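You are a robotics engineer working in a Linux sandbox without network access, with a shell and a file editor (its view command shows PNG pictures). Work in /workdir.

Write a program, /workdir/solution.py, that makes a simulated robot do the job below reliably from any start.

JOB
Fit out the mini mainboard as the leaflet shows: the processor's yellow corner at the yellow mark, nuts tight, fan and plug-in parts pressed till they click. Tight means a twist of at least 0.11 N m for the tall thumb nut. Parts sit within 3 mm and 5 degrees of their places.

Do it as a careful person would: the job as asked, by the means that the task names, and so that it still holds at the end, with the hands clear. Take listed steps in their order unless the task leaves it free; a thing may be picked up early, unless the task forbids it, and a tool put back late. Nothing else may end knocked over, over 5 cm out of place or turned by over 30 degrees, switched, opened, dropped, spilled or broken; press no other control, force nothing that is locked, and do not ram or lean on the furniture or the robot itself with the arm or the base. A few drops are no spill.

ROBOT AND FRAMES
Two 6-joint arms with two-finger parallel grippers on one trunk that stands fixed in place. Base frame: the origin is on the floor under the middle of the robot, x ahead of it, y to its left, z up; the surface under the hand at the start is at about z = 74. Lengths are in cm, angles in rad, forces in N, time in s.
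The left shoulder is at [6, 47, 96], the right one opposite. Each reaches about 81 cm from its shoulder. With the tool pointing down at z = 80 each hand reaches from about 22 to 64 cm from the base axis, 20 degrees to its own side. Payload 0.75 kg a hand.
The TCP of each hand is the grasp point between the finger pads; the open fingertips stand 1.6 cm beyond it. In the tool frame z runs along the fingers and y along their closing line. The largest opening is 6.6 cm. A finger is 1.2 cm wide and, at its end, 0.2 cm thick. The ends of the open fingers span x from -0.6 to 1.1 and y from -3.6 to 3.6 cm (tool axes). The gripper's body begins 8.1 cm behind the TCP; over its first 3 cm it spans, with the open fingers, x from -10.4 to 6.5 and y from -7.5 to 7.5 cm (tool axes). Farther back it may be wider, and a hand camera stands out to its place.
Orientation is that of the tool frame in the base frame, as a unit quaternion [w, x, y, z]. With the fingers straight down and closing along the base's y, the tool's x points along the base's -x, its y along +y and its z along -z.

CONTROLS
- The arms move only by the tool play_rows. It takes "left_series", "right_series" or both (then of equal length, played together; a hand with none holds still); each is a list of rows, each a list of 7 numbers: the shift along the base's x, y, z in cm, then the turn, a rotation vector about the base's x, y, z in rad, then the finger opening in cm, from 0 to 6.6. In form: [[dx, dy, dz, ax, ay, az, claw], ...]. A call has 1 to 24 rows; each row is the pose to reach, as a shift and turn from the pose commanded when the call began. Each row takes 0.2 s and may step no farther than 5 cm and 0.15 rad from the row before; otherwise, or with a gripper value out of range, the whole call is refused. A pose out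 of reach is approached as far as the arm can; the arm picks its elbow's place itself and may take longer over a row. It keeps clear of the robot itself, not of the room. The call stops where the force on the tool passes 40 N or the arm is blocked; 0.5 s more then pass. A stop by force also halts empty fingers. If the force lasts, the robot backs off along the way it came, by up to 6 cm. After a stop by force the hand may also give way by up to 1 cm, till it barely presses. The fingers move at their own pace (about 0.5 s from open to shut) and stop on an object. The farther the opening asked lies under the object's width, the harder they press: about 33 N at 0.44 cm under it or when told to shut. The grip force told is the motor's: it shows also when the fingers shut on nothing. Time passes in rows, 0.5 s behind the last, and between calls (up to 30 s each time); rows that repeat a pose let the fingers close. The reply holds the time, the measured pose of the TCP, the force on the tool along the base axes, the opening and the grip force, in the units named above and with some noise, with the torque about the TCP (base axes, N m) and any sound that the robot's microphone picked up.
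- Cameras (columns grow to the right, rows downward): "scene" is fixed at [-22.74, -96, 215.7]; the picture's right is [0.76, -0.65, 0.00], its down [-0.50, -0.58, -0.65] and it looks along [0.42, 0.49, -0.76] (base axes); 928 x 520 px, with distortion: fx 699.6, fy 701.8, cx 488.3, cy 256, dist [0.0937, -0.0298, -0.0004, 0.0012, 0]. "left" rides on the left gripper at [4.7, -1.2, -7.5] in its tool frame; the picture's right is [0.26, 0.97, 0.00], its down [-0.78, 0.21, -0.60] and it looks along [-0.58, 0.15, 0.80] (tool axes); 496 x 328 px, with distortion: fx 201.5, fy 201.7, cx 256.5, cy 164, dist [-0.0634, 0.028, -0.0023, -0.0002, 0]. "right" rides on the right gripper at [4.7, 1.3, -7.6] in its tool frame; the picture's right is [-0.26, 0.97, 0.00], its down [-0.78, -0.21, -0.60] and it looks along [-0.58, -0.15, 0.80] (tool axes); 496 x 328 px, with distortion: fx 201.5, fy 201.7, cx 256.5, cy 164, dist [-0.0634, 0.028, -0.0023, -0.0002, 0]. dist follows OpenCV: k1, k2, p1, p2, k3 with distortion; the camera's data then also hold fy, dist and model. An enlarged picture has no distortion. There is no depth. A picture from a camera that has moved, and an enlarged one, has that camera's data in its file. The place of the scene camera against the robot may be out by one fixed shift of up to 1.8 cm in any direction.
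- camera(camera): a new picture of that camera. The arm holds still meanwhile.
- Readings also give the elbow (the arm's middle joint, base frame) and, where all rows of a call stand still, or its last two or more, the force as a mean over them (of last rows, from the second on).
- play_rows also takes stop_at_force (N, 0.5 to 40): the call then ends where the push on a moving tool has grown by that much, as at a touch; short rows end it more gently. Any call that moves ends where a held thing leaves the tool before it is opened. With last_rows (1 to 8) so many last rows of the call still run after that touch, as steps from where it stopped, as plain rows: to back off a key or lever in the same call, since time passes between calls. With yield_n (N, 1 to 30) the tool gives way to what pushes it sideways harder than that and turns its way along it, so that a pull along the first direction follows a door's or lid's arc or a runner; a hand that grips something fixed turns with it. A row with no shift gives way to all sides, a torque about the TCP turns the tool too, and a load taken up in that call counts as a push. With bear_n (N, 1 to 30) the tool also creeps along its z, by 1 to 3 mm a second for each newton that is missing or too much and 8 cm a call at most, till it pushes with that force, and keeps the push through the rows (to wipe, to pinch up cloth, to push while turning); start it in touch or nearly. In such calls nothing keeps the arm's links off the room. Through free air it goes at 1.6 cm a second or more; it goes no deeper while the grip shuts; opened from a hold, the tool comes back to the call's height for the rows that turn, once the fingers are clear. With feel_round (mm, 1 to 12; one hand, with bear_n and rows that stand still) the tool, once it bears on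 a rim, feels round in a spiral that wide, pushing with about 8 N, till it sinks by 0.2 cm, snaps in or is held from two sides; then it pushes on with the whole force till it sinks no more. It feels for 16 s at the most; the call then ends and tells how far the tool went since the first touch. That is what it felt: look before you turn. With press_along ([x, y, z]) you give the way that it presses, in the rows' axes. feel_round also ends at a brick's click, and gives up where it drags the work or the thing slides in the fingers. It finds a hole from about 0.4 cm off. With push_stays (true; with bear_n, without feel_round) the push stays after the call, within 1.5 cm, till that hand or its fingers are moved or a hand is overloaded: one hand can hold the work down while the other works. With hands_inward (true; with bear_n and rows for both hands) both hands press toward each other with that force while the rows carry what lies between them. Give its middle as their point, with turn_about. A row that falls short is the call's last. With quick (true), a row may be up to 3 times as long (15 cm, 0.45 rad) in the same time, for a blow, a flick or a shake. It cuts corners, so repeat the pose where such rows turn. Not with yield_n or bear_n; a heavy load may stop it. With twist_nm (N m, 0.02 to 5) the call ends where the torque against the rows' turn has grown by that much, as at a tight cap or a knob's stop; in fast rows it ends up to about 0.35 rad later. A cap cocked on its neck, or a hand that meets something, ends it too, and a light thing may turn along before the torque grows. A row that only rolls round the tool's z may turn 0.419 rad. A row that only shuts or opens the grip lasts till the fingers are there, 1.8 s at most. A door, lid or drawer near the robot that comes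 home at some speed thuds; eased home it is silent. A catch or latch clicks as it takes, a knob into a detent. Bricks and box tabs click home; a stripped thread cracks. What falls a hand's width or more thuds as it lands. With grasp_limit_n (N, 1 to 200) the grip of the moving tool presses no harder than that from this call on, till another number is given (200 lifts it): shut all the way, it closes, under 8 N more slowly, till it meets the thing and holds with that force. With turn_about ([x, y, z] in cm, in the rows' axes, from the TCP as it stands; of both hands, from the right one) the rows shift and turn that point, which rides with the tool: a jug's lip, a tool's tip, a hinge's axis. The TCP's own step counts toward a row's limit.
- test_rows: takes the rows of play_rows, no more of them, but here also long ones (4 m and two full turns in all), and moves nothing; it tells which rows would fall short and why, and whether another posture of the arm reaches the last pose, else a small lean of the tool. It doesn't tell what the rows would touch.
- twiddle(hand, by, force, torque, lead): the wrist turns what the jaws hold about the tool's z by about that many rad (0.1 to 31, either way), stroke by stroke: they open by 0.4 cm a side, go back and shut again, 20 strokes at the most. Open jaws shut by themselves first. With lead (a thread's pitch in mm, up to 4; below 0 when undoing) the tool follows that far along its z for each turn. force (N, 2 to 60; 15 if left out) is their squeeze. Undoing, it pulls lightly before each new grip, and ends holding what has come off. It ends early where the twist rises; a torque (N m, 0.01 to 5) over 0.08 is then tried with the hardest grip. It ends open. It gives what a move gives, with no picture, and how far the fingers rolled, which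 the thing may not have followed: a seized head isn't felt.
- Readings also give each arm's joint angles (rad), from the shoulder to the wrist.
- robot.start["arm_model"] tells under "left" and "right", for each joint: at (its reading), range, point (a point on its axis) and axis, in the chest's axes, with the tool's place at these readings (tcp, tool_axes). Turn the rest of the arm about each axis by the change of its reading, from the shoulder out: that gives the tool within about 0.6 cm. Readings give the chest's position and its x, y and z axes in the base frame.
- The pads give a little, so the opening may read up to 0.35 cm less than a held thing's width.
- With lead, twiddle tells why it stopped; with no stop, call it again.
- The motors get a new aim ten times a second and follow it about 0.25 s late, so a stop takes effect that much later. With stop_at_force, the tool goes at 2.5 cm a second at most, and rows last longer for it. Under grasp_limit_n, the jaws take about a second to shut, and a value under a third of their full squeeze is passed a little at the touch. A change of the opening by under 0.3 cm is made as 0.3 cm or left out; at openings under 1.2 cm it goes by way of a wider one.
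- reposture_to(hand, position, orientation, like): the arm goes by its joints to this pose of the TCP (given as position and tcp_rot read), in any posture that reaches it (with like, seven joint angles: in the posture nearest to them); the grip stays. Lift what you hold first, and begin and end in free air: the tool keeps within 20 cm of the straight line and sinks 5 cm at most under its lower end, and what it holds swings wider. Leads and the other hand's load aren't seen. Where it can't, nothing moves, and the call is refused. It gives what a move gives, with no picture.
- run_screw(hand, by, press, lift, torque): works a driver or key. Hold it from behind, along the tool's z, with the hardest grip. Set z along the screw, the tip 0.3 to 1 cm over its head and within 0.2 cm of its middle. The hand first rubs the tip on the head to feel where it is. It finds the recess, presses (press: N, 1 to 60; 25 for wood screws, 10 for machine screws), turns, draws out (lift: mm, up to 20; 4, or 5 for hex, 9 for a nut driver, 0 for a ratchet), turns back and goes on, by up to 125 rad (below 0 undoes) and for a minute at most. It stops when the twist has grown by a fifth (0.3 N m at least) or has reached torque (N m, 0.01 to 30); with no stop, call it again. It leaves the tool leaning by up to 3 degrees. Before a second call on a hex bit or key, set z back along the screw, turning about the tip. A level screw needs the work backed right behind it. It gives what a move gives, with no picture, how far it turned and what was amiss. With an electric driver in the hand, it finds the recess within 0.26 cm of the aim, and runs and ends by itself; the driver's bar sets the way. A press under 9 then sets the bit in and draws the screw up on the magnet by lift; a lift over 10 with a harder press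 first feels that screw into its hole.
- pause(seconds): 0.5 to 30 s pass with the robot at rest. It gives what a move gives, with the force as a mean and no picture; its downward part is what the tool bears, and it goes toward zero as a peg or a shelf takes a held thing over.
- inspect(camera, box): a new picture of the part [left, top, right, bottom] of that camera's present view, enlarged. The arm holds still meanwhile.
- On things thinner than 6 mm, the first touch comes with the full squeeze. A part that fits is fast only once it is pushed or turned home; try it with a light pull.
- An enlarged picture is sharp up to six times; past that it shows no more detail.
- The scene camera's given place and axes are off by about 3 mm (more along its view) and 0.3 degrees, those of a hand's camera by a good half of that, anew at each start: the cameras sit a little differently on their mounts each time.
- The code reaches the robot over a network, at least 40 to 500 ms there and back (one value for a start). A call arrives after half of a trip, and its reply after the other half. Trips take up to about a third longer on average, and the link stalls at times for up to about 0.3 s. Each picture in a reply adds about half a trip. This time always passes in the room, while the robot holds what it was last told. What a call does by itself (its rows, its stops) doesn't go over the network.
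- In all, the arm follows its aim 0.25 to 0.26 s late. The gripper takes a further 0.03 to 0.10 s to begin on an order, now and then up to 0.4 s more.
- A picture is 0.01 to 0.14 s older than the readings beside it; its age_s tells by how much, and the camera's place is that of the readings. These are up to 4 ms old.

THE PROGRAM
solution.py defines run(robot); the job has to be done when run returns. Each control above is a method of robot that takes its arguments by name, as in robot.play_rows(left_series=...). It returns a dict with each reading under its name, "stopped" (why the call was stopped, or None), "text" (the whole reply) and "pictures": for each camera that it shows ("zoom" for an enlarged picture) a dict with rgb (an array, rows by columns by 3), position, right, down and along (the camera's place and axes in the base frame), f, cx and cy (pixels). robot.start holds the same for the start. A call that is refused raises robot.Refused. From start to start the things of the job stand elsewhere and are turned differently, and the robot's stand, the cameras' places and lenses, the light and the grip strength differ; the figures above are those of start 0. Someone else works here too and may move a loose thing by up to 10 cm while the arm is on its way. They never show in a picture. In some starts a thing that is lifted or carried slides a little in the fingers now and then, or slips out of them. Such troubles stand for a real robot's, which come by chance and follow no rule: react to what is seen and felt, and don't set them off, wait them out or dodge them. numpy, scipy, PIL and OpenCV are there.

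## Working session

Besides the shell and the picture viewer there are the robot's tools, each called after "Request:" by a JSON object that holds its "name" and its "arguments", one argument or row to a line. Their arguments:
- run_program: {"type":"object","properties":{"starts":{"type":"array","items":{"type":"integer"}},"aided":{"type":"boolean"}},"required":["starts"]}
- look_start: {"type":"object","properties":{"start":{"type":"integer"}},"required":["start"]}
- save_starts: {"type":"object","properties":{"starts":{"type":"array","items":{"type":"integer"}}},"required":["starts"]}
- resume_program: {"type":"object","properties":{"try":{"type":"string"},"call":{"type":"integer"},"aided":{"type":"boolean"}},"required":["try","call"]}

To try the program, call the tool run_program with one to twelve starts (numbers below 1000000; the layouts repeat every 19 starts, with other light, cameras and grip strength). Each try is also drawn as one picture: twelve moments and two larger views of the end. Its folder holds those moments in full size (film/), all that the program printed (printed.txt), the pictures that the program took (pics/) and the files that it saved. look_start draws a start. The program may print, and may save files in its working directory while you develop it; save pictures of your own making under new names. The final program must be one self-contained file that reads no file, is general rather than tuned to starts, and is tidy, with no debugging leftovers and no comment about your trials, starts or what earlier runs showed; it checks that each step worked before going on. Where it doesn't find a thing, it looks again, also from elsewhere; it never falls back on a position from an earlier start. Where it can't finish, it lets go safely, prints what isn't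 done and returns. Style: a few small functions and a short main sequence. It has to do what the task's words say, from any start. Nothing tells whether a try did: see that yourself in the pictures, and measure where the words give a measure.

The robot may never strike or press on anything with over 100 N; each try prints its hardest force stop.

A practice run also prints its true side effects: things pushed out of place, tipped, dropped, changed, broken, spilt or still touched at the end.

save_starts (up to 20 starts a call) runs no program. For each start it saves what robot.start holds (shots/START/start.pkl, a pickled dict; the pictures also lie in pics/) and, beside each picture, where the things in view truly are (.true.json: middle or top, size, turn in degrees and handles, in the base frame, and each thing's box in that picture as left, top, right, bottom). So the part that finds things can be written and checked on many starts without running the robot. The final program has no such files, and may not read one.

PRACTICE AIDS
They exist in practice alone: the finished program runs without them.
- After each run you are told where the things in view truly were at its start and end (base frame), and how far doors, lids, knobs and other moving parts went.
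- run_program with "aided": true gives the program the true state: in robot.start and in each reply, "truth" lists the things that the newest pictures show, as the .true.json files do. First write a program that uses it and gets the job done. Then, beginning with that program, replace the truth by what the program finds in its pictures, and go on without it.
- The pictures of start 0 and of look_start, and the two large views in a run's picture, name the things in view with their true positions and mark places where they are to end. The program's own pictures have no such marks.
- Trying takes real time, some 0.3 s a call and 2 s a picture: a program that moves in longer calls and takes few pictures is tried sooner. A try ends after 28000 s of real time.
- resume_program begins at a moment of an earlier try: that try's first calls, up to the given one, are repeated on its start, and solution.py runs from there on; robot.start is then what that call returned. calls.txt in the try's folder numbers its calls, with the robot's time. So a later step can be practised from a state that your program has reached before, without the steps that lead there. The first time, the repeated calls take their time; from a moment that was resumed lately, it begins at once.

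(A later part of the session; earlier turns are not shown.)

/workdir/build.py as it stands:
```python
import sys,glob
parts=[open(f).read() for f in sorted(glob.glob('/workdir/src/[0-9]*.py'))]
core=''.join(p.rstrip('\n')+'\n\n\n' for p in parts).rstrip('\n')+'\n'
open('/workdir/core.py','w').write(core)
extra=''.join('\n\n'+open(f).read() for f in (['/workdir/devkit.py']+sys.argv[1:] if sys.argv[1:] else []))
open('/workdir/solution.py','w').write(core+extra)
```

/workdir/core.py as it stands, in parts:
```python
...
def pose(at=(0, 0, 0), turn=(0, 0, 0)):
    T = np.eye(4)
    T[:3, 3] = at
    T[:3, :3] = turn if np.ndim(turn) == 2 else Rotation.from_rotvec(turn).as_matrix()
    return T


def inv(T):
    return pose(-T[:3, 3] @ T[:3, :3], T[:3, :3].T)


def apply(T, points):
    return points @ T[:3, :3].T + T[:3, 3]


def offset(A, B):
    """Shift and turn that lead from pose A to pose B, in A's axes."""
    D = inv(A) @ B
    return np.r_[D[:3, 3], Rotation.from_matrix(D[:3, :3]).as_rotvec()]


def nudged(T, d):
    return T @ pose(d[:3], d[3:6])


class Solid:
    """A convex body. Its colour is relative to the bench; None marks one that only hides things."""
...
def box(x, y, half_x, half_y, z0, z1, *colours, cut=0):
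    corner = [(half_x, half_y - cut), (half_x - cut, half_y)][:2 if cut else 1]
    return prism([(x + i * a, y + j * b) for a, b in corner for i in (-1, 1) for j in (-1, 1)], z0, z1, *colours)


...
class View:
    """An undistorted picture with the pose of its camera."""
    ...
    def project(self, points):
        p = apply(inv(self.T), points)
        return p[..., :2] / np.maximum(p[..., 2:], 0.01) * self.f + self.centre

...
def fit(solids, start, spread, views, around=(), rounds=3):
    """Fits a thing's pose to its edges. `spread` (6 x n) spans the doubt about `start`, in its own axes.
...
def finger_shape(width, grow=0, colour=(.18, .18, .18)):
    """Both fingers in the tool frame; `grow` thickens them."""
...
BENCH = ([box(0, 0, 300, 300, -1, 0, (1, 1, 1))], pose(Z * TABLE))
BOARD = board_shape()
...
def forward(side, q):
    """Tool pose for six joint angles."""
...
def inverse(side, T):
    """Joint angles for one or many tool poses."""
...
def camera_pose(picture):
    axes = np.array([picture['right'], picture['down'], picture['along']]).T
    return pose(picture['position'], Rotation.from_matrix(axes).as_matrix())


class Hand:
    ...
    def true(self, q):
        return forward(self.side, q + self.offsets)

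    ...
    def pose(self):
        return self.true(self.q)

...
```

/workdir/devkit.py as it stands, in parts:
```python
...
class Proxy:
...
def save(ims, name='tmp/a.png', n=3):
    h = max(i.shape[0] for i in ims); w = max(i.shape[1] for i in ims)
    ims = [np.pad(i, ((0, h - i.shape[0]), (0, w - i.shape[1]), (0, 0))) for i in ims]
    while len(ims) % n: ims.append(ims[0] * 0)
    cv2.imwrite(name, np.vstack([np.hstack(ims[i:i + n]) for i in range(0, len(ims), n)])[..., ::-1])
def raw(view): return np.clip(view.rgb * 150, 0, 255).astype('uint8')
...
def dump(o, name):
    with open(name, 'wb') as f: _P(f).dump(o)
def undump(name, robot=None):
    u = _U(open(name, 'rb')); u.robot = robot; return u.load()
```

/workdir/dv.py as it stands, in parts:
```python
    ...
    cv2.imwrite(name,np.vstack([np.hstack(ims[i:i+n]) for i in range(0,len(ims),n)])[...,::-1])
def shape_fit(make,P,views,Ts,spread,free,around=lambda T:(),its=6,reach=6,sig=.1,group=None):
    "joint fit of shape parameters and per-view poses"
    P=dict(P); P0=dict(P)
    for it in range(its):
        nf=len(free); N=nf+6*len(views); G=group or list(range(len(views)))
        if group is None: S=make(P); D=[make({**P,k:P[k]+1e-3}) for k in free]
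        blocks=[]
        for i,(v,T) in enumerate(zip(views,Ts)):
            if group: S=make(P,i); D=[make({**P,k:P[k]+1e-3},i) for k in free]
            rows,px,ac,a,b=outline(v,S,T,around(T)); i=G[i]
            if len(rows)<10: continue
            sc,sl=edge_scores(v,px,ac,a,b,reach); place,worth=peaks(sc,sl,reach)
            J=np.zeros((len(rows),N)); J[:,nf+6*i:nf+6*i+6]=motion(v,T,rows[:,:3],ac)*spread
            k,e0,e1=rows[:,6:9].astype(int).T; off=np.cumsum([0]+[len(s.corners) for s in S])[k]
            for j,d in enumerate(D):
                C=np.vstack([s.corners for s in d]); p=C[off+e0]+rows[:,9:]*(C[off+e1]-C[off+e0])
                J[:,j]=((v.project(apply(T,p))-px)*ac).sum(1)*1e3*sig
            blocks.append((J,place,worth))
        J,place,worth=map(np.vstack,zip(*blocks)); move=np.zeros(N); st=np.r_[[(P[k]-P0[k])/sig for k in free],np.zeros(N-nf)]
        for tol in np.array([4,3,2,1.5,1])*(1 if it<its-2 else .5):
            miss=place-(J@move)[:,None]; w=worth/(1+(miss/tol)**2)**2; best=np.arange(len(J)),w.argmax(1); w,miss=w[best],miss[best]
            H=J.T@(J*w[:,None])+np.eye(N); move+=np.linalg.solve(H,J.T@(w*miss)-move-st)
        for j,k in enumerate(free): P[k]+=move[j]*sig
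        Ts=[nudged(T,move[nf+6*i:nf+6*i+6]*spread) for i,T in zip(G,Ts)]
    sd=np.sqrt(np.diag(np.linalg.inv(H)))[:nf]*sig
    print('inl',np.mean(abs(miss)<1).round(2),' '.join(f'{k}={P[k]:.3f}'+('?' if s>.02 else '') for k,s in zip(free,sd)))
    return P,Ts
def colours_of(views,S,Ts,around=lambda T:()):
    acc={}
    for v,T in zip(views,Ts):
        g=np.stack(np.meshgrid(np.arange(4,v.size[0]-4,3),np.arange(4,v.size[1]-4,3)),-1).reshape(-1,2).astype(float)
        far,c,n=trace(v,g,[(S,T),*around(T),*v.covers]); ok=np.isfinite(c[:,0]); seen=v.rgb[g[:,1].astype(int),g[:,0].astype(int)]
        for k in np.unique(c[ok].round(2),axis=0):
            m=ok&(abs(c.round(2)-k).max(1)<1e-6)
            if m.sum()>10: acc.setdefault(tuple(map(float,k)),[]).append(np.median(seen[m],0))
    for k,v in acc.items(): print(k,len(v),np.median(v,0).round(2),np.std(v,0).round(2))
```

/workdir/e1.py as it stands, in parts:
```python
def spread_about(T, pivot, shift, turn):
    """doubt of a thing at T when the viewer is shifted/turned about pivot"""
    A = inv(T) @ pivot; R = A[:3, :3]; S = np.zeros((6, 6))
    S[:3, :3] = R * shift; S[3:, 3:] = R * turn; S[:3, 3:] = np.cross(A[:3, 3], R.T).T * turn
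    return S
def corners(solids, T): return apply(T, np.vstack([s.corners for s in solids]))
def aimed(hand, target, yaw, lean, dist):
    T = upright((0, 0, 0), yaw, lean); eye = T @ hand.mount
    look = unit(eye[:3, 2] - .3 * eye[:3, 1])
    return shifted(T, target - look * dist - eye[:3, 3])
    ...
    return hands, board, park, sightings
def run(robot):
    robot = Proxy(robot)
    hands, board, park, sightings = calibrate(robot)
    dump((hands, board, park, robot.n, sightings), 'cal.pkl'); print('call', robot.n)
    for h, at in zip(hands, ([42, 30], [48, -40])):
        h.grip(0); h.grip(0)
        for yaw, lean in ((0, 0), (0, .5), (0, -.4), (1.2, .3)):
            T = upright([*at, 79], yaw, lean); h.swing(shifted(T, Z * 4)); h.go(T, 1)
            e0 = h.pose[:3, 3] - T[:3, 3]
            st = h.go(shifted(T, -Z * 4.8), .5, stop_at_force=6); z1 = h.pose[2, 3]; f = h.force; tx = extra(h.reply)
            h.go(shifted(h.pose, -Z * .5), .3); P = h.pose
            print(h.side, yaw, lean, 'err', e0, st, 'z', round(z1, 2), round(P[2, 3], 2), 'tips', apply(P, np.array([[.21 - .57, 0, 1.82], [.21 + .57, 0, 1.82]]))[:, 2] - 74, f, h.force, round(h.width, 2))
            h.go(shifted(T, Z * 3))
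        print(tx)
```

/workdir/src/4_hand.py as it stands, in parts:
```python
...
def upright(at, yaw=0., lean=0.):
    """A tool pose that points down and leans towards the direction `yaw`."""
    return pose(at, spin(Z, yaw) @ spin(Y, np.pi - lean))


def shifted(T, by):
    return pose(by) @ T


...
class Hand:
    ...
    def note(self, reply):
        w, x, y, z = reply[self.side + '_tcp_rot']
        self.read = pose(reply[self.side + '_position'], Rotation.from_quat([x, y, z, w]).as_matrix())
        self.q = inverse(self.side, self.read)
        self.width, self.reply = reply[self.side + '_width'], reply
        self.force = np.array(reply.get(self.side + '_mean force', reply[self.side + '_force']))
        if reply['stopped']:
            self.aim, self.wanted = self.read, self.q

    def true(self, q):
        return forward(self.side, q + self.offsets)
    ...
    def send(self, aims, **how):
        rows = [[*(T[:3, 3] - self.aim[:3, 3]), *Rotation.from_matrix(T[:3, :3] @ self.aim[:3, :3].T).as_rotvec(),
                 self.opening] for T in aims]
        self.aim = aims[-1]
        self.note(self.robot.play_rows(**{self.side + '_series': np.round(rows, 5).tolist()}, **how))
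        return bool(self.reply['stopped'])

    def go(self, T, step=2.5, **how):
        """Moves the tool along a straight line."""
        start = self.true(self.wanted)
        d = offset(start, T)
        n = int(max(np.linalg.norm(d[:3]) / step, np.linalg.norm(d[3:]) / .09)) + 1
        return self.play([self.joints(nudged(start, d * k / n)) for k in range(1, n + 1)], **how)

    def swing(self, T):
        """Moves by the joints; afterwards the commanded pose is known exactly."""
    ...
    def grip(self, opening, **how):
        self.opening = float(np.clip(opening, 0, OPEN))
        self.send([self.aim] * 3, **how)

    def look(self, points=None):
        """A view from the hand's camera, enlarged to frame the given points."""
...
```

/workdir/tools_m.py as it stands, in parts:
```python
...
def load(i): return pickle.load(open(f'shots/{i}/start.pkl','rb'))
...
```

```bash
cd /workdir && cat > t1.py <<'EOF'
exec(open('core.py').read()); exec(open('devkit.py').read())
for run,tb in (('013_start5',(48.6,-1.4)),('013_start4',(40.8,2.9))):
    hands,board,park,n,S=undump(f'runs/{run}/cal.pkl')
    for name,sd in (('offs',[.04]*6+[1e-6]*9),('+mount z',[.04]*6+[1e-6,1e-6,.5]+[1e-6]*6),('+mount',[.04]*6+[.5]*3+[.01]*3+[1e-6]*3),('+grav',[.04]*6+[.5]*3+[.01]*3+[.02]*3)):
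        sd=np.array(sd)
        def mis(u):
            B=nudged(board,np.r_[u[0],u[1],0,0,0,u[2]]); x=u[3:].reshape(2,-1)*sd; rows=[]
            for h,q,seen in S:
                p=x[hands.index(h)]; a3=q[1]+q[2]-np.pi/2; g=np.array([0,(np.sin(q[1]+.196)+.5*np.cos(a3))*p[12],np.cos(a3)*p[13],0,np.cos(a3+q[4])*p[14],0])
                rows.append(offset(nudged(forward(h.side,q+p[:6]+g),p[6:12]),B@inv(seen))/(.04,.04,.04,.003,.003,.003))
            return np.r_[np.ravel(rows),u[3:]]
        r=least_squares(mis,np.zeros(33)); e=r.fun[:96].reshape(-1,6)*(.4,.4,.4,3,3,3); x=r.x[3:].reshape(2,-1)*sd
        print(name,'rms',np.sqrt((e**2).mean(0)),nudged(board,np.r_[r.x[:2],0,0,0,0])[:2,3]-tb)
        for h,p in zip(hands,x): print('   ',np.degrees(p[:6]),p[6:9],np.degrees(p[9:]),'given->true mount',offset(h.given_mount,pose(p[6:9],p[9:12])@h.mount)*[1,1,1,57,57,57])
EOF
python3 t1.py
```

```text
offs rms [0.86 0.53 0.27 3.8  3.55 1.64] [0.27 0.09]
    [-0.01  0.58 -0.16  0.87 -0.35 -0.4 ] [-0.  0.  0.] [-0. -0.  0. -0. -0. -0.] given->true mount [-0.09  0.2  -0.4  -0.14 -0.29 -0.18]
    [-0.6   0.83 -0.64  1.75 -0.13 -2.07] [-0. -0.  0.] [ 0.  0. -0. -0. -0. -0.] given->true mount [-0.03  0.09 -0.08 -0.06  0.3  -0.06]
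+mount z rms [0.68 0.43 0.22 3.8  3.63 1.6 ] [0.1  0.06]
    [-0.15  0.01  0.34  0.87 -0.31 -0.45] [-0.   -0.    0.31] [-0.  0.  0. -0. -0.  0.] given->true mount [-0.09  0.01 -0.15 -0.14 -0.29 -0.18]
    [-0.49 -0.03  0.05  1.74 -0.02 -1.87] [-0.   0.   0.5] [ 0.  0.  0.  0. -0.  0.] given->true mount [-0.03 -0.21  0.32 -0.06  0.3  -0.06]
+mount rms [0.55 0.36 0.19 2.11 3.05 1.45] [0.17 0.05]
    [-0.03 -0.01  0.46  0.63 -0.43 -0.32] [-0.08  0.    0.27] [-0.37  0.03 -0.02 -0.    0.    0.  ] given->true mount [-0.16  0.09 -0.13 -0.2   0.01  0.02]
    [-0.59 -0.1   0.18  1.85 -0.14 -1.9 ] [-0.05  0.    0.51] [ 0.16  0.09 -0.12  0.   -0.   -0.  ] given->true mount [-0.   -0.18  0.36 -0.01  0.23 -0.26]
+grav rms [0.54 0.37 0.16 2.13 3.06 1.39] [0.17 0.01]
    [-0.05  0.35  0.21  0.63 -0.37 -0.31] [-0.08  0.01  0.26] [-0.37  0.03 -0.02 -0.17  0.04  0.25] given->true mount [-0.16  0.1  -0.14 -0.21  0.01  0.02]
    [-0.62 -0.22 -0.18  1.85 -0.18 -1.91] [-0.04  0.    0.52] [ 0.16  0.09 -0.12  0.04  0.48 -0.03] given->true mount [-0.01 -0.18  0.36 -0.01  0.23 -0.26]
offs rms [0.72 0.5  0.45 3.84 3.4  1.53] [-0.14 -0.05]
    [-0.71  0.37  0.13  1.64 -0.48 -2.14] [-0. -0.  0.] [-0. -0. -0. -0. -0. -0.] given->true mount [ 0.02  0.07 -0.16 -0.11 -0.28  0.04]
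    [ 0.91  0.77 -0.19 -3.03  0.17  2.13] [0. 0. 0.] [ 0.  0.  0. -0.  0.  0.] given->true mount [ 0.05  0.14 -0.07 -0.17  0.3  -0.01]
+mount z rms [0.52 0.49 0.29 3.8  3.52 1.42] [-0.29 -0.06]
    [-0.85 -0.11  0.39  1.65 -0.33 -2.26] [-0.   -0.    0.31] [-0. -0. -0.  0. -0.  0.] given->true mount [ 0.02 -0.11  0.09 -0.11 -0.28  0.04]
    [ 1.03  0.15  0.24 -3.05  0.31  2.28] [-0.    0.    0.39] [ 0.  0.  0. -0. -0.  0.] given->true mount [ 0.05 -0.09  0.24 -0.17  0.3  -0.01]
+mount rms [0.45 0.41 0.26 1.87 3.   1.04] [-0.32 -0.04]
    [-0.78 -0.16  0.5   1.5  -0.32 -2.14] [-0.03 -0.05  0.29] [-0.24 -0.1  -0.13 -0.    0.    0.  ] given->true mount [-0.08 -0.11  0.08 -0.27 -0.04  0.05]
    [ 0.98  0.02  0.35 -2.83  0.2   1.91] [0.02 0.02 0.46] [ 0.31  0.19  0.12 -0.   -0.    0.  ] given->true mount [ 0.13 -0.14  0.28 -0.06 -0.05 -0.12]
+grav rms [0.45 0.4  0.26 1.68 2.72 1.07] [-0.27  0.  ]
    [-0.71 -0.16  0.42  1.5  -0.32 -2.09] [-0.03 -0.05  0.3 ] [-0.23 -0.1  -0.13 -0.    0.1   0.06] given->true mount [-0.07 -0.12  0.09 -0.27 -0.04  0.05]
    [ 0.96  0.54 -0.71 -2.83  0.25  1.88] [0.01 0.02 0.42] [ 0.3   0.17  0.12 -0.24  0.75  0.72] given->true mount [ 0.13 -0.11  0.26 -0.08 -0.04 -0.12]
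```

```bash
cd /workdir && python3 - <<'EOF'
s=open('src/4_hand.py').read()
s=s.replace("""        if reply['stopped']:
            self.aim, self.wanted = self.read, self.q

""","""
""")
s=s.replace("""        self.aim = aims[-1]
        self.note(self.robot.play_rows(**{self.side + '_series': np.round(rows, 5).tolist()}, **how))
        return bool(self.reply['stopped'])
""","""        self.note(self.robot.play_rows(**{self.side + '_series': np.round(rows, 5).tolist()}, **how))
        if not self.reply['stopped']:
            self.aim = aims[-1]
            return False
        d = offset(self.aim, aims[-1])
        part = offset(self.aim, self.read)[:3] @ d[:3] / (d[:3] @ d[:3] + 1e-9)
        self.aim = nudged(self.aim, d * part) if "row's line" in self.reply['text'] else self.read
        self.wanted = self.q
        return True
""")
open('src/4_hand.py','w').write(s)
s=open('e1.py').read()
open('ecal.py','w').write(s[:s.index('def run(')])
EOF
cat > e2.py <<'EOF'
def run(robot):
    robot = Proxy(robot, 50)
    (L, R), board, park, n, _ = undump('/workdir/runs/013_start4/cal.pkl', robot)
    L.grip(1.5); spot = apply(board, np.array([-2.2, 1.2, 1.2])); ims = []; out = []
    T = upright(spot + Z * 4, -.9, 0); L.swing(shifted(T, Z * 6)); L.go(T, 1)
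    R.swing(aimed(R, spot, .9, .55, 20))
    def shot(tag):
        v = L.look(corners(BOARD[:1], board)); B, sh, _ = fit(BOARD, board, spread_about(board, L.pose, .3, .015), [v], [(BENCH[0], board)], rounds=4)
        rel = inv(B) @ L.pose
        print(tag, round(sh, 2), 'board shift', offset(board, B) * [1, 1, 1, 57, 57, 57], 'tip above pad', apply(rel, np.array([.21, 0, 1.82]))[2] - 1.2, L.force, L.width)
        w = R.look(spot + np.array([[-2, -2, 0], [2, 2, 2], [2, -2, 0], [-2, 2, 2]])); ims.append(raw(w)); out.append((v, w, B, L.pose))
    shot('hover')
    L.go(shifted(T, -Z * 4), .5, stop_at_force=4); print(extra(L.reply)); shot('touch')
    for k in range(4):
        L.send([shifted(L.aim, -Z * .45)] * 4); shot('press')
    L.go(shifted(T, Z * 2)); shot('up')
    save(ims[1:], 'o.png'); dump(out, 'o.pkl')
EOF
python3 build.py ecal.py e2.py
```

```text
(no output)
```

Request:
{"name": "resume_program", "arguments": {
  "try": "013_start4",
  "call": 50,
  "aided": true
}}

```text
start 4: the program crashed; ended at 69 s after 4 calls; force stops 0; side effects: none; picture: runs/014_start4/film.png
truly, at the start (base frame, cm): green mainboard middle [40.8, 2.9, 76.0], turned -92.0 degrees; processor middle [30.9, 19.0, 75.7], turned -93.0 degrees; low cooler middle [46.3, 20.5, 75.5], turned -86.0 degrees; orange spacer middle [46.1, 35.7, 74.6], turned -87.0 degrees; orange spacer middle [36.5, 41.0, 74.6], turned -29.0 degrees; orange spacer middle [60.6, 30.0, 74.6], turned 125.0 degrees; orange spacer middle [38.3, 16.4, 74.6], turned -101.0 degrees; tall thumb nut middle [46.2, -10.0, 75.0], turned -21.0 degrees; tall thumb nut middle [49.3, -15.5, 75.3], turned 130.0 degrees; tall thumb nut middle [68.8, -22.3, 75.0], turned -33.0 degrees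; tall thumb nut middle [50.5, -32.6, 75.0], turned 174.0 degrees; red memory module middle [35.7, -9.8, 76.2], turned -92.0 degrees; red memory module middle [35.6, -14.0, 76.2], turned -92.0 degrees; small fan middle [37.3, 34.9, 74.6], turned -148.0 degrees; blue drive middle [33.8, -25.6, 74.6], turned -75.0 degrees; gold heat sink middle [28.1, -21.5, 74.8], turned -44.0 degrees
truly, at the end (base frame, cm): green mainboard middle [40.8, 2.9, 76.0], turned -92.0 degrees; processor middle [30.9, 19.0, 75.7], turned -93.0 degrees; low cooler middle [46.3, 20.5, 75.5], turned -86.0 degrees; orange spacer middle [46.1, 35.7, 74.6], turned -87.0 degrees; orange spacer middle [36.5, 41.0, 74.6], turned -29.0 degrees; orange spacer middle [60.6, 30.0, 74.6], turned 125.0 degrees; orange spacer middle [38.3, 16.4, 74.6], turned -101.0 degrees; tall thumb nut middle [46.2, -10.0, 75.0], turned -21.0 degrees; tall thumb nut middle [49.3, -15.5, 75.3], turned 130.0 degrees; tall thumb nut middle [68.8, -22.3, 75.0], turned -33.0 degrees; tall thumb nut middle [50.5, -32.6, 75.0], turned 174.0 degrees; red memory module middle [35.7, -9.8, 76.2], turned -92.0 degrees; red memory module middle [35.6, -14.0, 76.2], turned -92.0 degrees; small fan middle [37.3, 34.9, 74.6], turned -148.0 degrees; blue drive middle [33.8, -25.6, 74.6], turned -75.0 degrees; gold heat sink middle [28.1, -21.5, 74.8], turned -44.0 degrees
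Traceback (most recent call last):
  File "solution.py", line 585, in run
    R.swing(aimed(R, spot, .9, .55, 20))
    ~~~~~~~^^^^^^^^^^^^^^^^^^^^^^^^^^^^^
  File "solution.py", line 439, in swing
    self.note(self.robot.reposture_to(hand=self.side, position=self.aim[:3, 3].tolist(), orientation=[w, x, y, z],
              ~~~~~~~~~~~~~~~~~~~~~~~^^^^^^^^^^^^^^^^^^^^^^^^^^^^^^^^^^^^^^^^^^^^^^^^^^^^^^^^^^^^^^^^^^^^^^^^^^^^^
  File "solution.py", line 513, in call
    r = f(**kw); s.n += 1
Refused: it found no way there; nothing moved
```

```bash
cd /workdir && sed -i 's/R.swing(aimed(R, spot, .9, .55, 20))/R.swing(aimed(R, spot, .9, .55, 33))/' e2.py && python3 build.py ecal.py e2.py
```

```text
(no output)
```

Request:
{"name": "resume_program", "arguments": {
  "try": "013_start4",
  "call": 50
}}

```text
start 4: the program crashed; ended at 84 s after 22 calls; force stops 0; side effects: pc frame is still touched; picture: runs/015_start4/film.png
truly, at the start (base frame, cm): green mainboard middle [40.8, 2.9, 76.0], turned -92.0 degrees; processor middle [30.9, 19.0, 75.7], turned -93.0 degrees; low cooler middle [46.3, 20.5, 75.5], turned -86.0 degrees; orange spacer middle [46.1, 35.7, 74.6], turned -87.0 degrees; orange spacer middle [36.5, 41.0, 74.6], turned -29.0 degrees; orange spacer middle [60.6, 30.0, 74.6], turned 125.0 degrees; orange spacer middle [38.3, 16.4, 74.6], turned -101.0 degrees; tall thumb nut middle [46.2, -10.0, 75.0], turned -21.0 degrees; tall thumb nut middle [49.3, -15.5, 75.3], turned 130.0 degrees; tall thumb nut middle [68.8, -22.3, 75.0], turned -33.0 degrees; tall thumb nut middle [50.5, -32.6, 75.0], turned 174.0 degrees; red memory module middle [35.7, -9.8, 76.2], turned -92.0 degrees; red memory module middle [35.6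, -14.0, 76.2], turned -92.0 degrees; small fan middle [37.3, 34.9, 74.6], turned -148.0 degrees; blue drive middle [33.8, -25.6, 74.6], turned -75.0 degrees; gold heat sink middle [28.1, -21.5, 74.8], turned -44.0 degrees
truly, at the end (base frame, cm): green mainboard middle [40.8, 2.9, 76.0], turned -92.0 degrees; processor middle [30.9, 19.0, 75.7], turned -93.0 degrees; low cooler middle [46.3, 20.5, 75.5], turned -86.0 degrees; orange spacer middle [46.1, 35.7, 74.6], turned -87.0 degrees; orange spacer middle [36.5, 41.0, 74.6], turned -29.0 degrees; orange spacer middle [60.6, 30.0, 74.6], turned 125.0 degrees; orange spacer middle [38.3, 16.4, 74.6], turned -101.0 degrees; tall thumb nut middle [46.2, -10.0, 75.0], turned -21.0 degrees; tall thumb nut middle [49.3, -15.5, 75.3], turned 130.0 degrees; tall thumb nut middle [68.8, -22.3, 75.0], turned -33.0 degrees; tall thumb nut middle [50.5, -32.6, 75.0], turned 174.0 degrees; red memory module middle [35.7, -9.8, 76.2], turned -92.0 degrees; red memory module middle [35.6, -14.0, 76.2], turned -92.0 degrees; small fan middle [37.3, 34.9, 74.6], turned -148.0 degrees; gold heat sink middle [28.1, -21.5, 74.8], turned -44.0 degrees; purple radio module middle [59.0, -33.1, 74.7], turned 135.0 degrees
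hover 0.87 board shift [-0.07 -0.05  0.    0.09 -0.17  0.01] tip above pad 1.9828276312054502 [ 0.2 -0.5  0.2] 1.5
left joints allow a turn about the tool's z of: [2.967, -3.142] | stopped in row 8 (left hand): the force on the tool changed by as much as was asked; the commanded pose now lies on the row's line, as far along as the tool got
touch 0.82 board shift [-0.1  -0.06  0.01 -0.05 -0.21 -0.03] tip above pad -0.3632458453989007 [ 1.  -0.5  1.6] 1.5
press 0.8 board shift [-0.1  -0.06  0.01 -0.05 -0.18 -0.03] tip above pad -0.36450902925458917 [-0.25  0.45  2.94] 1.5
press 0.81 board shift [-0.08 -0.05  0.   -0.06 -0.17 -0.03] tip above pad -0.36680829339249166 [-2.55  3.43  7.72] 1.5
press 0.8 board shift [-0.09 -0.03  0.02 -0.06 -0.16 -0.02] tip above pad -0.367452861765343 [-3.09  3.59 12.71] 1.5
press 0.8 board shift [-0.08 -0.02  0.01 -0.06 -0.15 -0.02] tip above pad -0.36737311169056097 [-6.42  8.09 15.57] 1.5
Traceback (most recent call last):
  File "solution.py", line 595, in run
    L.go(shifted(T, Z * 2)); shot('up')
    ~~~~^^^^^^^^^^^^^^^^^^^
  File "solution.py", line 431, in go
    return self.play([self.joints(nudged(start, d * k / n)) for k in range(1, n + 1)], **how)
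           ~~~~~~~~~^^^^^^^^^^^^^^^^^^^^^^^^^^^^^^^^^^^^^^^^^^^^^^^^^^^^^^^^^^^^^^^^^^^^^^^^^
  File "solution.py", line 409, in play
    if self.send(chunk, **how):
       ~~~~~~~~~^^^^^^^^^^^^^^
  File "solution.py", line 416, in send
    self.note(self.robot.play_rows(**{self.side + '_series': np.round(rows, 5).tolist()}, **how))
              ~~~~~~~~~~~~~~~~~~~~^^^^^^^^^^^^^^^^^^^^^^^^^^^^^^^^^^^^^^^^^^^^^^^^^^^^^^^^^^^^^^
  File "solution.py", line 513, in call
    r = f(**kw); s.n += 1
Refused: row 1 steps farther than a row can; nothing moved
```

```bash
cd /workdir && python3 -c "
from dv import *
import glob
fs=sorted(glob.glob('runs/015_start4/pics/*zoom.png')); print(fs)
save([cv2.resize(cv2.imread(f)[...,::-1],None,fx=1.5,fy=1.5,interpolation=cv2.INTER_CUBIC) for f in fs[-4:-2]])"
```

```text
['runs/015_start4/pics/068_zoom.png', 'runs/015_start4/pics/069_zoom.png', 'runs/015_start4/pics/072_zoom.png', 'runs/015_start4/pics/073_zoom.png', 'runs/015_start4/pics/075_zoom.png', 'runs/015_start4/pics/076_zoom.png', 'runs/015_start4/pics/078_zoom.png', 'runs/015_start4/pics/079_zoom.png', 'runs/015_start4/pics/082_zoom.png', 'runs/015_start4/pics/083_zoom.png', 'runs/015_start4/pics/085_zoom.png', 'runs/015_start4/pics/086_zoom.png']
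```

View /workdir/tmp/a.png

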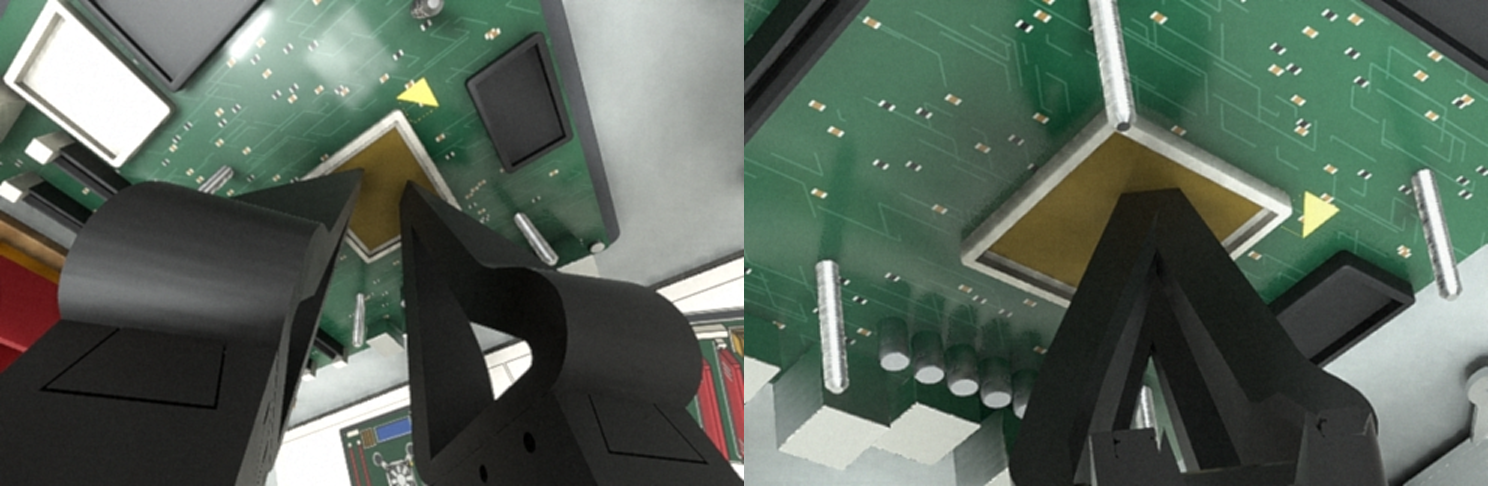

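```bash
cd /workdir && cat > t2.py <<'EOF'
exec(open('core.py').read()); exec(open('devkit.py').read()); exec(open('ecal.py').read())
import json
(L,R),board,park,n,_=undump('runs/013_start4/cal.pkl')
def view(h,k):
    p=json.load(open(f'runs/015_start4/pics/{k}_zoom.json')); p['rgb']=cv2.imread(f'runs/015_start4/pics/{k}_zoom.png')[...,::-1]
    h.q=inverse(h.side,camera_pose(p)@inv(h.given_mount)); v=View(p,h.pose@h.mount,h.white); v.covers=[(finger_shape(1.5,.08,None),L.pose)]
    B,sh,_=fit(BOARD,board,spread_about(board,h.pose,.3,.015),[v],[(BENCH[0],board)],rounds=5); print(sh); v.covers=[]; v.T=inv(B)@v.T; return v,inv(B)@h.pose
v,tool=view(L,'082'); w,_=view(R,'083')
ims=[]
for u in (v,w):
    im=cv2.resize(np.clip(u.rgb**.6*170,0,255).astype('uint8'),None,fx=3,fy=3,interpolation=cv2.INTER_CUBIC)
    for s in finger_shape(1.5):
        P=(u.project(apply(tool,s.corners))+.5)*3-.5
        for a,b in s.ends: cv2.line(im,tuple(P[a].astype(int)),tuple(P[b].astype(int)),(255,0,255),1)
    c=((u.project(apply(tool,np.array([0,0,0.])))+.5)*3).astype(int); ims.append(im[max(c[1]-350,0):c[1]+350,c[0]-370:c[0]+370])
save(ims,n=2)
EOF
python3 t2.py
```

```text
0.7963272120200334
0.7608494921514312
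```

View /workdir/tmp/a.png

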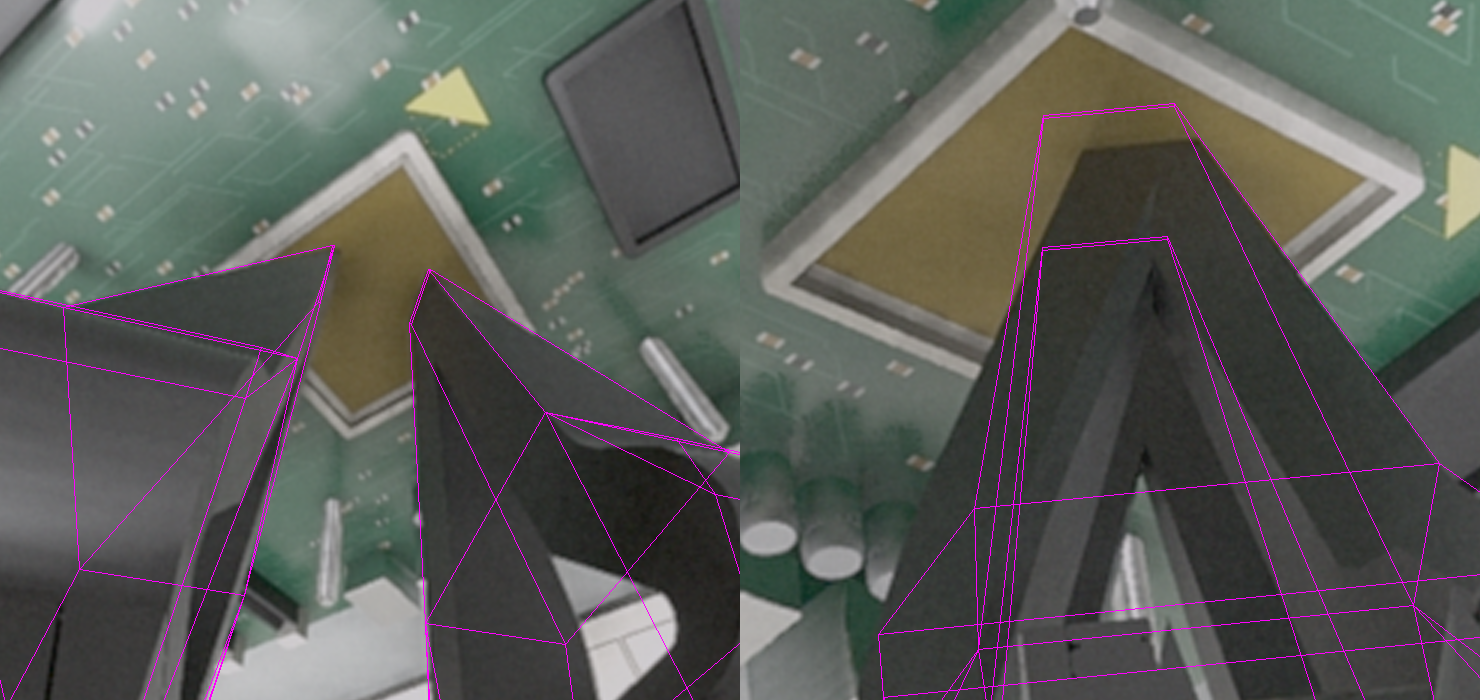

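```bash
cd /workdir && cat > e2.py <<'EOF'
def run(robot):
    robot = Proxy(robot, 50)
    (L, R), board, park, n, _ = undump('/workdir/runs/013_start4/cal.pkl', robot)
    spot = apply(board, np.array([-2.2, 1.2, 5.2])); out = []
    for A, B, sg in ((L, R, 1), (R, L, -1)):
        A.swing(upright(spot + Z * 6, -.9 * sg, 0)); B.swing(aimed(B, spot, .9 * sg, .6, 32))
        for yaw in (-.9, -1.5, -2.3):
            A.go(upright(spot + Z * 1.5, yaw * sg, 0))
            for w in (0, 1.2, 3, 5, 6.6):
                A.grip(w); A.grip(w)
                if w in (0, 3, 6.6) or yaw == -.9:
                    v = A.look(corners(BOARD[:1], board)); v2 = A.look(apply(A.pose, np.array([[0, y, z] for y in (-4.2, 4.2) for z in (-2.5, 2.5)])))
                    u = B.look(corners(BOARD[:1], board)); u2 = B.look(apply(A.pose, np.array([[0, y, z] for y in (-4.2, 4.2) for z in (-5, 2.5)])))
                    out.append((A.side, w, A.width, A.pose, v, v2, u, u2))
        B.swing(park[B]); A.swing(park[A])
    for o in out:
        for v in o[4:]: v.rgb = v.rgb.astype('float16')
    dump(out, 'o.pkl')
EOF
python3 build.py ecal.py e2.py
```

```text
(no output)
```

Request:
{"name": "resume_program", "arguments": {
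  "try": "013_start4",
  "call": 50
}}

```text
start 4: the program ran to its end; ended at 206 s after 162 calls; force stops 0; side effects: none; picture: runs/016_start4/film.png
truly, at the start (base frame, cm): green mainboard middle [40.8, 2.9, 76.0], turned -92.0 degrees; processor middle [30.9, 19.0, 75.7], turned -93.0 degrees; low cooler middle [46.3, 20.5, 75.5], turned -86.0 degrees; orange spacer middle [46.1, 35.7, 74.6], turned -87.0 degrees; orange spacer middle [36.5, 41.0, 74.6], turned -29.0 degrees; orange spacer middle [60.6, 30.0, 74.6], turned 125.0 degrees; orange spacer middle [38.3, 16.4, 74.6], turned -101.0 degrees; tall thumb nut middle [46.2, -10.0, 75.0], turned -21.0 degrees; tall thumb nut middle [49.3, -15.5, 75.3], turned 130.0 degrees; tall thumb nut middle [68.8, -22.3, 75.0], turned -33.0 degrees; tall thumb nut middle [50.5, -32.6, 75.0], turned 174.0 degrees; red memory module middle [35.7, -9.8, 76.2], turned -92.0 degrees; red memory module middle [35.6, -14.0, 76.2], turned -92.0 degrees; small fan middle [37.3, 34.9, 74.6], turned -148.0 degrees; blue drive middle [33.8, -25.6, 74.6], turned -75.0 degrees; gold heat sink middle [28.1, -21.5, 74.8], turned -44.0 degrees
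truly, at the end (base frame, cm): green mainboard middle [40.8, 2.9, 76.0], turned -92.0 degrees; processor middle [30.9, 19.0, 75.7], turned -93.0 degrees; low cooler middle [46.3, 20.5, 75.5], turned -86.0 degrees; orange spacer middle [46.1, 35.7, 74.6], turned -87.0 degrees; orange spacer middle [36.5, 41.0, 74.6], turned -29.0 degrees; orange spacer middle [60.6, 30.0, 74.6], turned 125.0 degrees; orange spacer middle [38.3, 16.4, 74.6], turned -101.0 degrees; tall thumb nut middle [46.2, -10.0, 75.0], turned -21.0 degrees; tall thumb nut middle [49.3, -15.5, 75.3], turned 130.0 degrees; tall thumb nut middle [68.8, -22.3, 75.0], turned -33.0 degrees; tall thumb nut middle [50.5, -32.6, 75.0], turned 174.0 degrees; red memory module middle [35.7, -9.8, 76.2], turned -92.0 degrees; red memory module middle [35.6, -14.0, 76.2], turned -92.0 degrees; small fan middle [37.3, 34.9, 74.6], turned -148.0 degrees; blue drive middle [33.8, -25.6, 74.6], turned -75.0 degrees; gold heat sink middle [28.1, -21.5, 74.8], turned -44.0 degrees
```

```bash
cd /workdir && cat > t3.py <<'EOF'
exec(open('core.py').read()); exec(open('devkit.py').read()); exec(open('ecal.py').read())
(L,R),board,park,n,_=undump('runs/013_start4/cal.pkl'); out=undump('runs/016_start4/o.pkl'); H={'left':L,'right':R}
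D=[]
for side,w,wr,tool,v,v2,u,u2 in out:
    for x in (v,v2,u,u2): x.rgb=x.rgb.astype('float32')
    h=H[side]; o=L if h is R else R
    u.covers+=[(finger_shape(wr,.2,None),tool)]
    B,s1,_=fit(BOARD,board,spread_about(board,tool,.3,.015),[v],[(BENCH[0],board)],rounds=5)
    C,s2,_=fit(BOARD,board,spread_about(board,o.true(u.q),.3,.015),[u],[(BENCH[0],board)],rounds=5)
    Tt=inv(B)@h.true(v.q)          # tool in board
    u2.T=inv(Tt)@inv(C)@u2.T; u2.covers=[]; v2.T=h.mount; v2.covers=[]
    D.append((side,w,wr,v2,u2,inv(Tt))); print(side,w,wr,round(s1,2),round(s2,2),end=' | ')
dump(D,'tmp/fing.pkl')
ims=[]
for i in (0,1,4,5,7,8,10,11,15):
    side,w,wr,v2,u,Bt=D[i]; im=np.clip(u.rgb**.6*170,0,255).astype('uint8')
    for s in finger_shape(wr):
        P=u.project(s.corners)
        for a,b in s.ends: cv2.line(im,tuple((P[a]*16).astype(int)),tuple((P[b]*16).astype(int)),(255,0,255),1,cv2.LINE_AA,4)
    ims.append(im)
save(ims)
EOF
python3 t3.py
```

```text
left 0 0.0 0.89 0.78 | left 1.2 1.2 0.86 0.79 | left 3 3.0 0.86 0.8 | left 5 5.0 0.87 0.8 | left 6.6 6.6 0.85 0.79 | left 0 0.0 0.86 0.8 | left 3 3.0 0.89 0.8 | left 6.6 6.6 0.89 0.79 | left 0 0.0 0.85 0.81 | left 3 3.0 0.87 0.81 | left 6.6 6.6 0.86 0.81 | right 0 0.0 0.89 0.84 | right 1.2 1.2 0.87 0.85 | right 3 3.0 0.87 0.84 | right 5 5.0 0.86 0.84 | right 6.6 6.6 0.88 0.84 | right 0 0.0 0.78 0.84 | right 3 3.0 0.82 0.84 | right 6.6 6.6 0.76 0.84 | right 0 0.0 0.84 0.85 | right 3 3.0 0.85 0.83 | right 6.6 6.6 0.81 0.85 | 
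```

View /workdir/tmp/a.png

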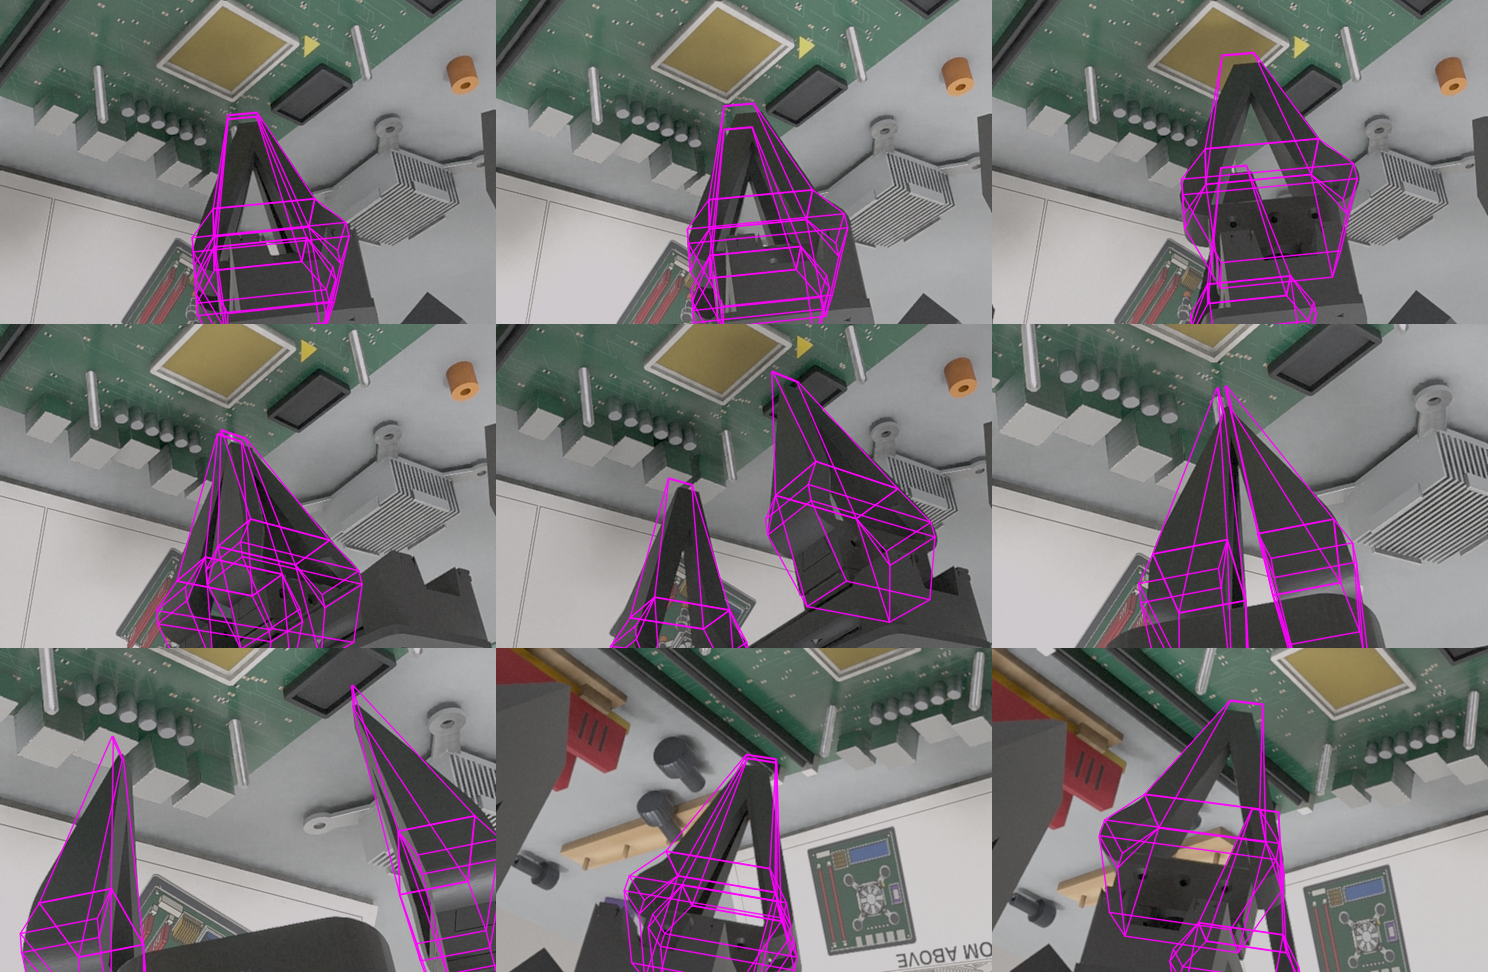

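```bash
cd /workdir && cat > t4.py <<'EOF'
exec(open('core.py').read()); exec(open('devkit.py').read())
src=open('dv.py').read(); exec(src[src.index('def shape_fit'):src.index('def colours_of')])
D=undump('tmp/fing.pkl')
def fingers(P,w):
    g=type('P',(),P); w=P[f'w{w}']
    levels=[(g.zt,g.a,g.y0,g.y0+g.t),(g.zb,g.b,g.yb0,g.yb1),(g.zc,g.c,g.yc0,g.yc1),(g.zd,g.d,g.yc0,g.yc1),(-7.4,g.e,g.ye0,g.ye1)]
    rings=[[(g.x0+i*half,y,z) for i in (-1,1) for y in (a,b)] for z,half,a,b in levels]
    c=(.2,.2,.2)
    return [Solid((np.vstack(part)+Y*w/2)*(1,side,1),c,c) for part in (rings[:2],rings[1:]) for side in (-1,1)]
k=.955; cam=np.array([4.7,0,-7.55]); sz=lambda z:cam[2]+k*(z-cam[2])
P=dict(x0=4.7-k*4.49,zt=sz(1.82),a=.57*k,y0=.1*k,t=.05,zb=sz(-3.6),b=1.75*k,yb0=.39*k,yb1=2.3*k,zc=sz(-4.8),c=2.58*k,yc0=.64*k,yc1=2.6*k,zd=sz(-5.33),d=2.6*k,e=1.73*k,ye0=.81*k,ye1=2.48*k)
P.update({f'w{w}':w*k for w in (0,1.2,3,5,6.6)})
V=[];G=[];W=[]
for side,w,wr,v2,u,Bt in D:
    for x in (v2,u): V.append(x); G.append(int(side=='right')); W.append(w)
sky=([box(0,0,900,900,30,31,(.9,.9,.9),(.9,.9,.9)),box(-100,0,1,900,-900,30,(.9,.9,.9),(.9,.9,.9)),box(100,0,1,900,-900,30,(.9,.9,.9),(.9,.9,.9)),box(0,100,900,1,-900,30,(.9,.9,.9),(.9,.9,.9)),box(0,-100,900,1,-900,30,(.9,.9,.9),(.9,.9,.9))],np.eye(4))
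Ts=[np.eye(4)]*len(V)
for reach in (10,5):
    P,Ts=shape_fit(lambda P,i:fingers(P,W[i]),P,V,Ts,np.array([.05,.05,.05,.003,.003,.003]),[k for k in P if k not in('w0',)],lambda T:[sky],reach=reach,group=G,its=4)
print(offset(np.eye(4),Ts[0])*[1,1,1,57,57,57],offset(np.eye(4),Ts[-1])*[1,1,1,57,57,57])
ims=[]
for i in (0,8,9,11,15,17,21,22,31):
    u=V[i]; im=np.clip(u.rgb**.6*170,0,255).astype('uint8')
    for s in fingers(P,W[i]):
        Q=u.project(apply(Ts[i],s.corners))
        for a,b in s.ends: cv2.line(im,tuple((Q[a]*16).astype(int)),tuple((Q[b]*16).astype(int)),(255,0,255),1,cv2.LINE_AA,4)
    ims.append(im)
save(ims); dump(P,'tmp/pf2.pkl')
EOF
python3 t4.py
```

```text
inl 0.66 x0=0.368? zt=1.407? a=0.518 y0=-0.080 t=0.135 zb=-3.777? b=1.850 yb0=0.341 yb1=2.323 zc=-4.624? c=2.617 yc0=0.605 yc1=2.547 zd=-5.327? d=2.649 e=1.912? ye0=0.856? ye1=2.481 w1.2=1.403 w3=3.182 w5=5.161 w6.6=6.743
inl 0.68 x0=0.373? zt=1.438? a=0.502 y0=-0.106 t=0.182 zb=-3.708? b=1.900 yb0=0.374 yb1=2.345 zc=-4.516? c=2.687 yc0=0.620 yc1=2.536 zd=-5.236? d=2.756 e=1.791? ye0=0.843? ye1=2.490 w1.2=1.410 w3=3.193 w5=5.179 w6.6=6.767
[-0.03 -0.01 -0.03  0.    3.6  -0.02] [-0.03  0.01 -0.02 -0.14  3.61 -0.06]
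```

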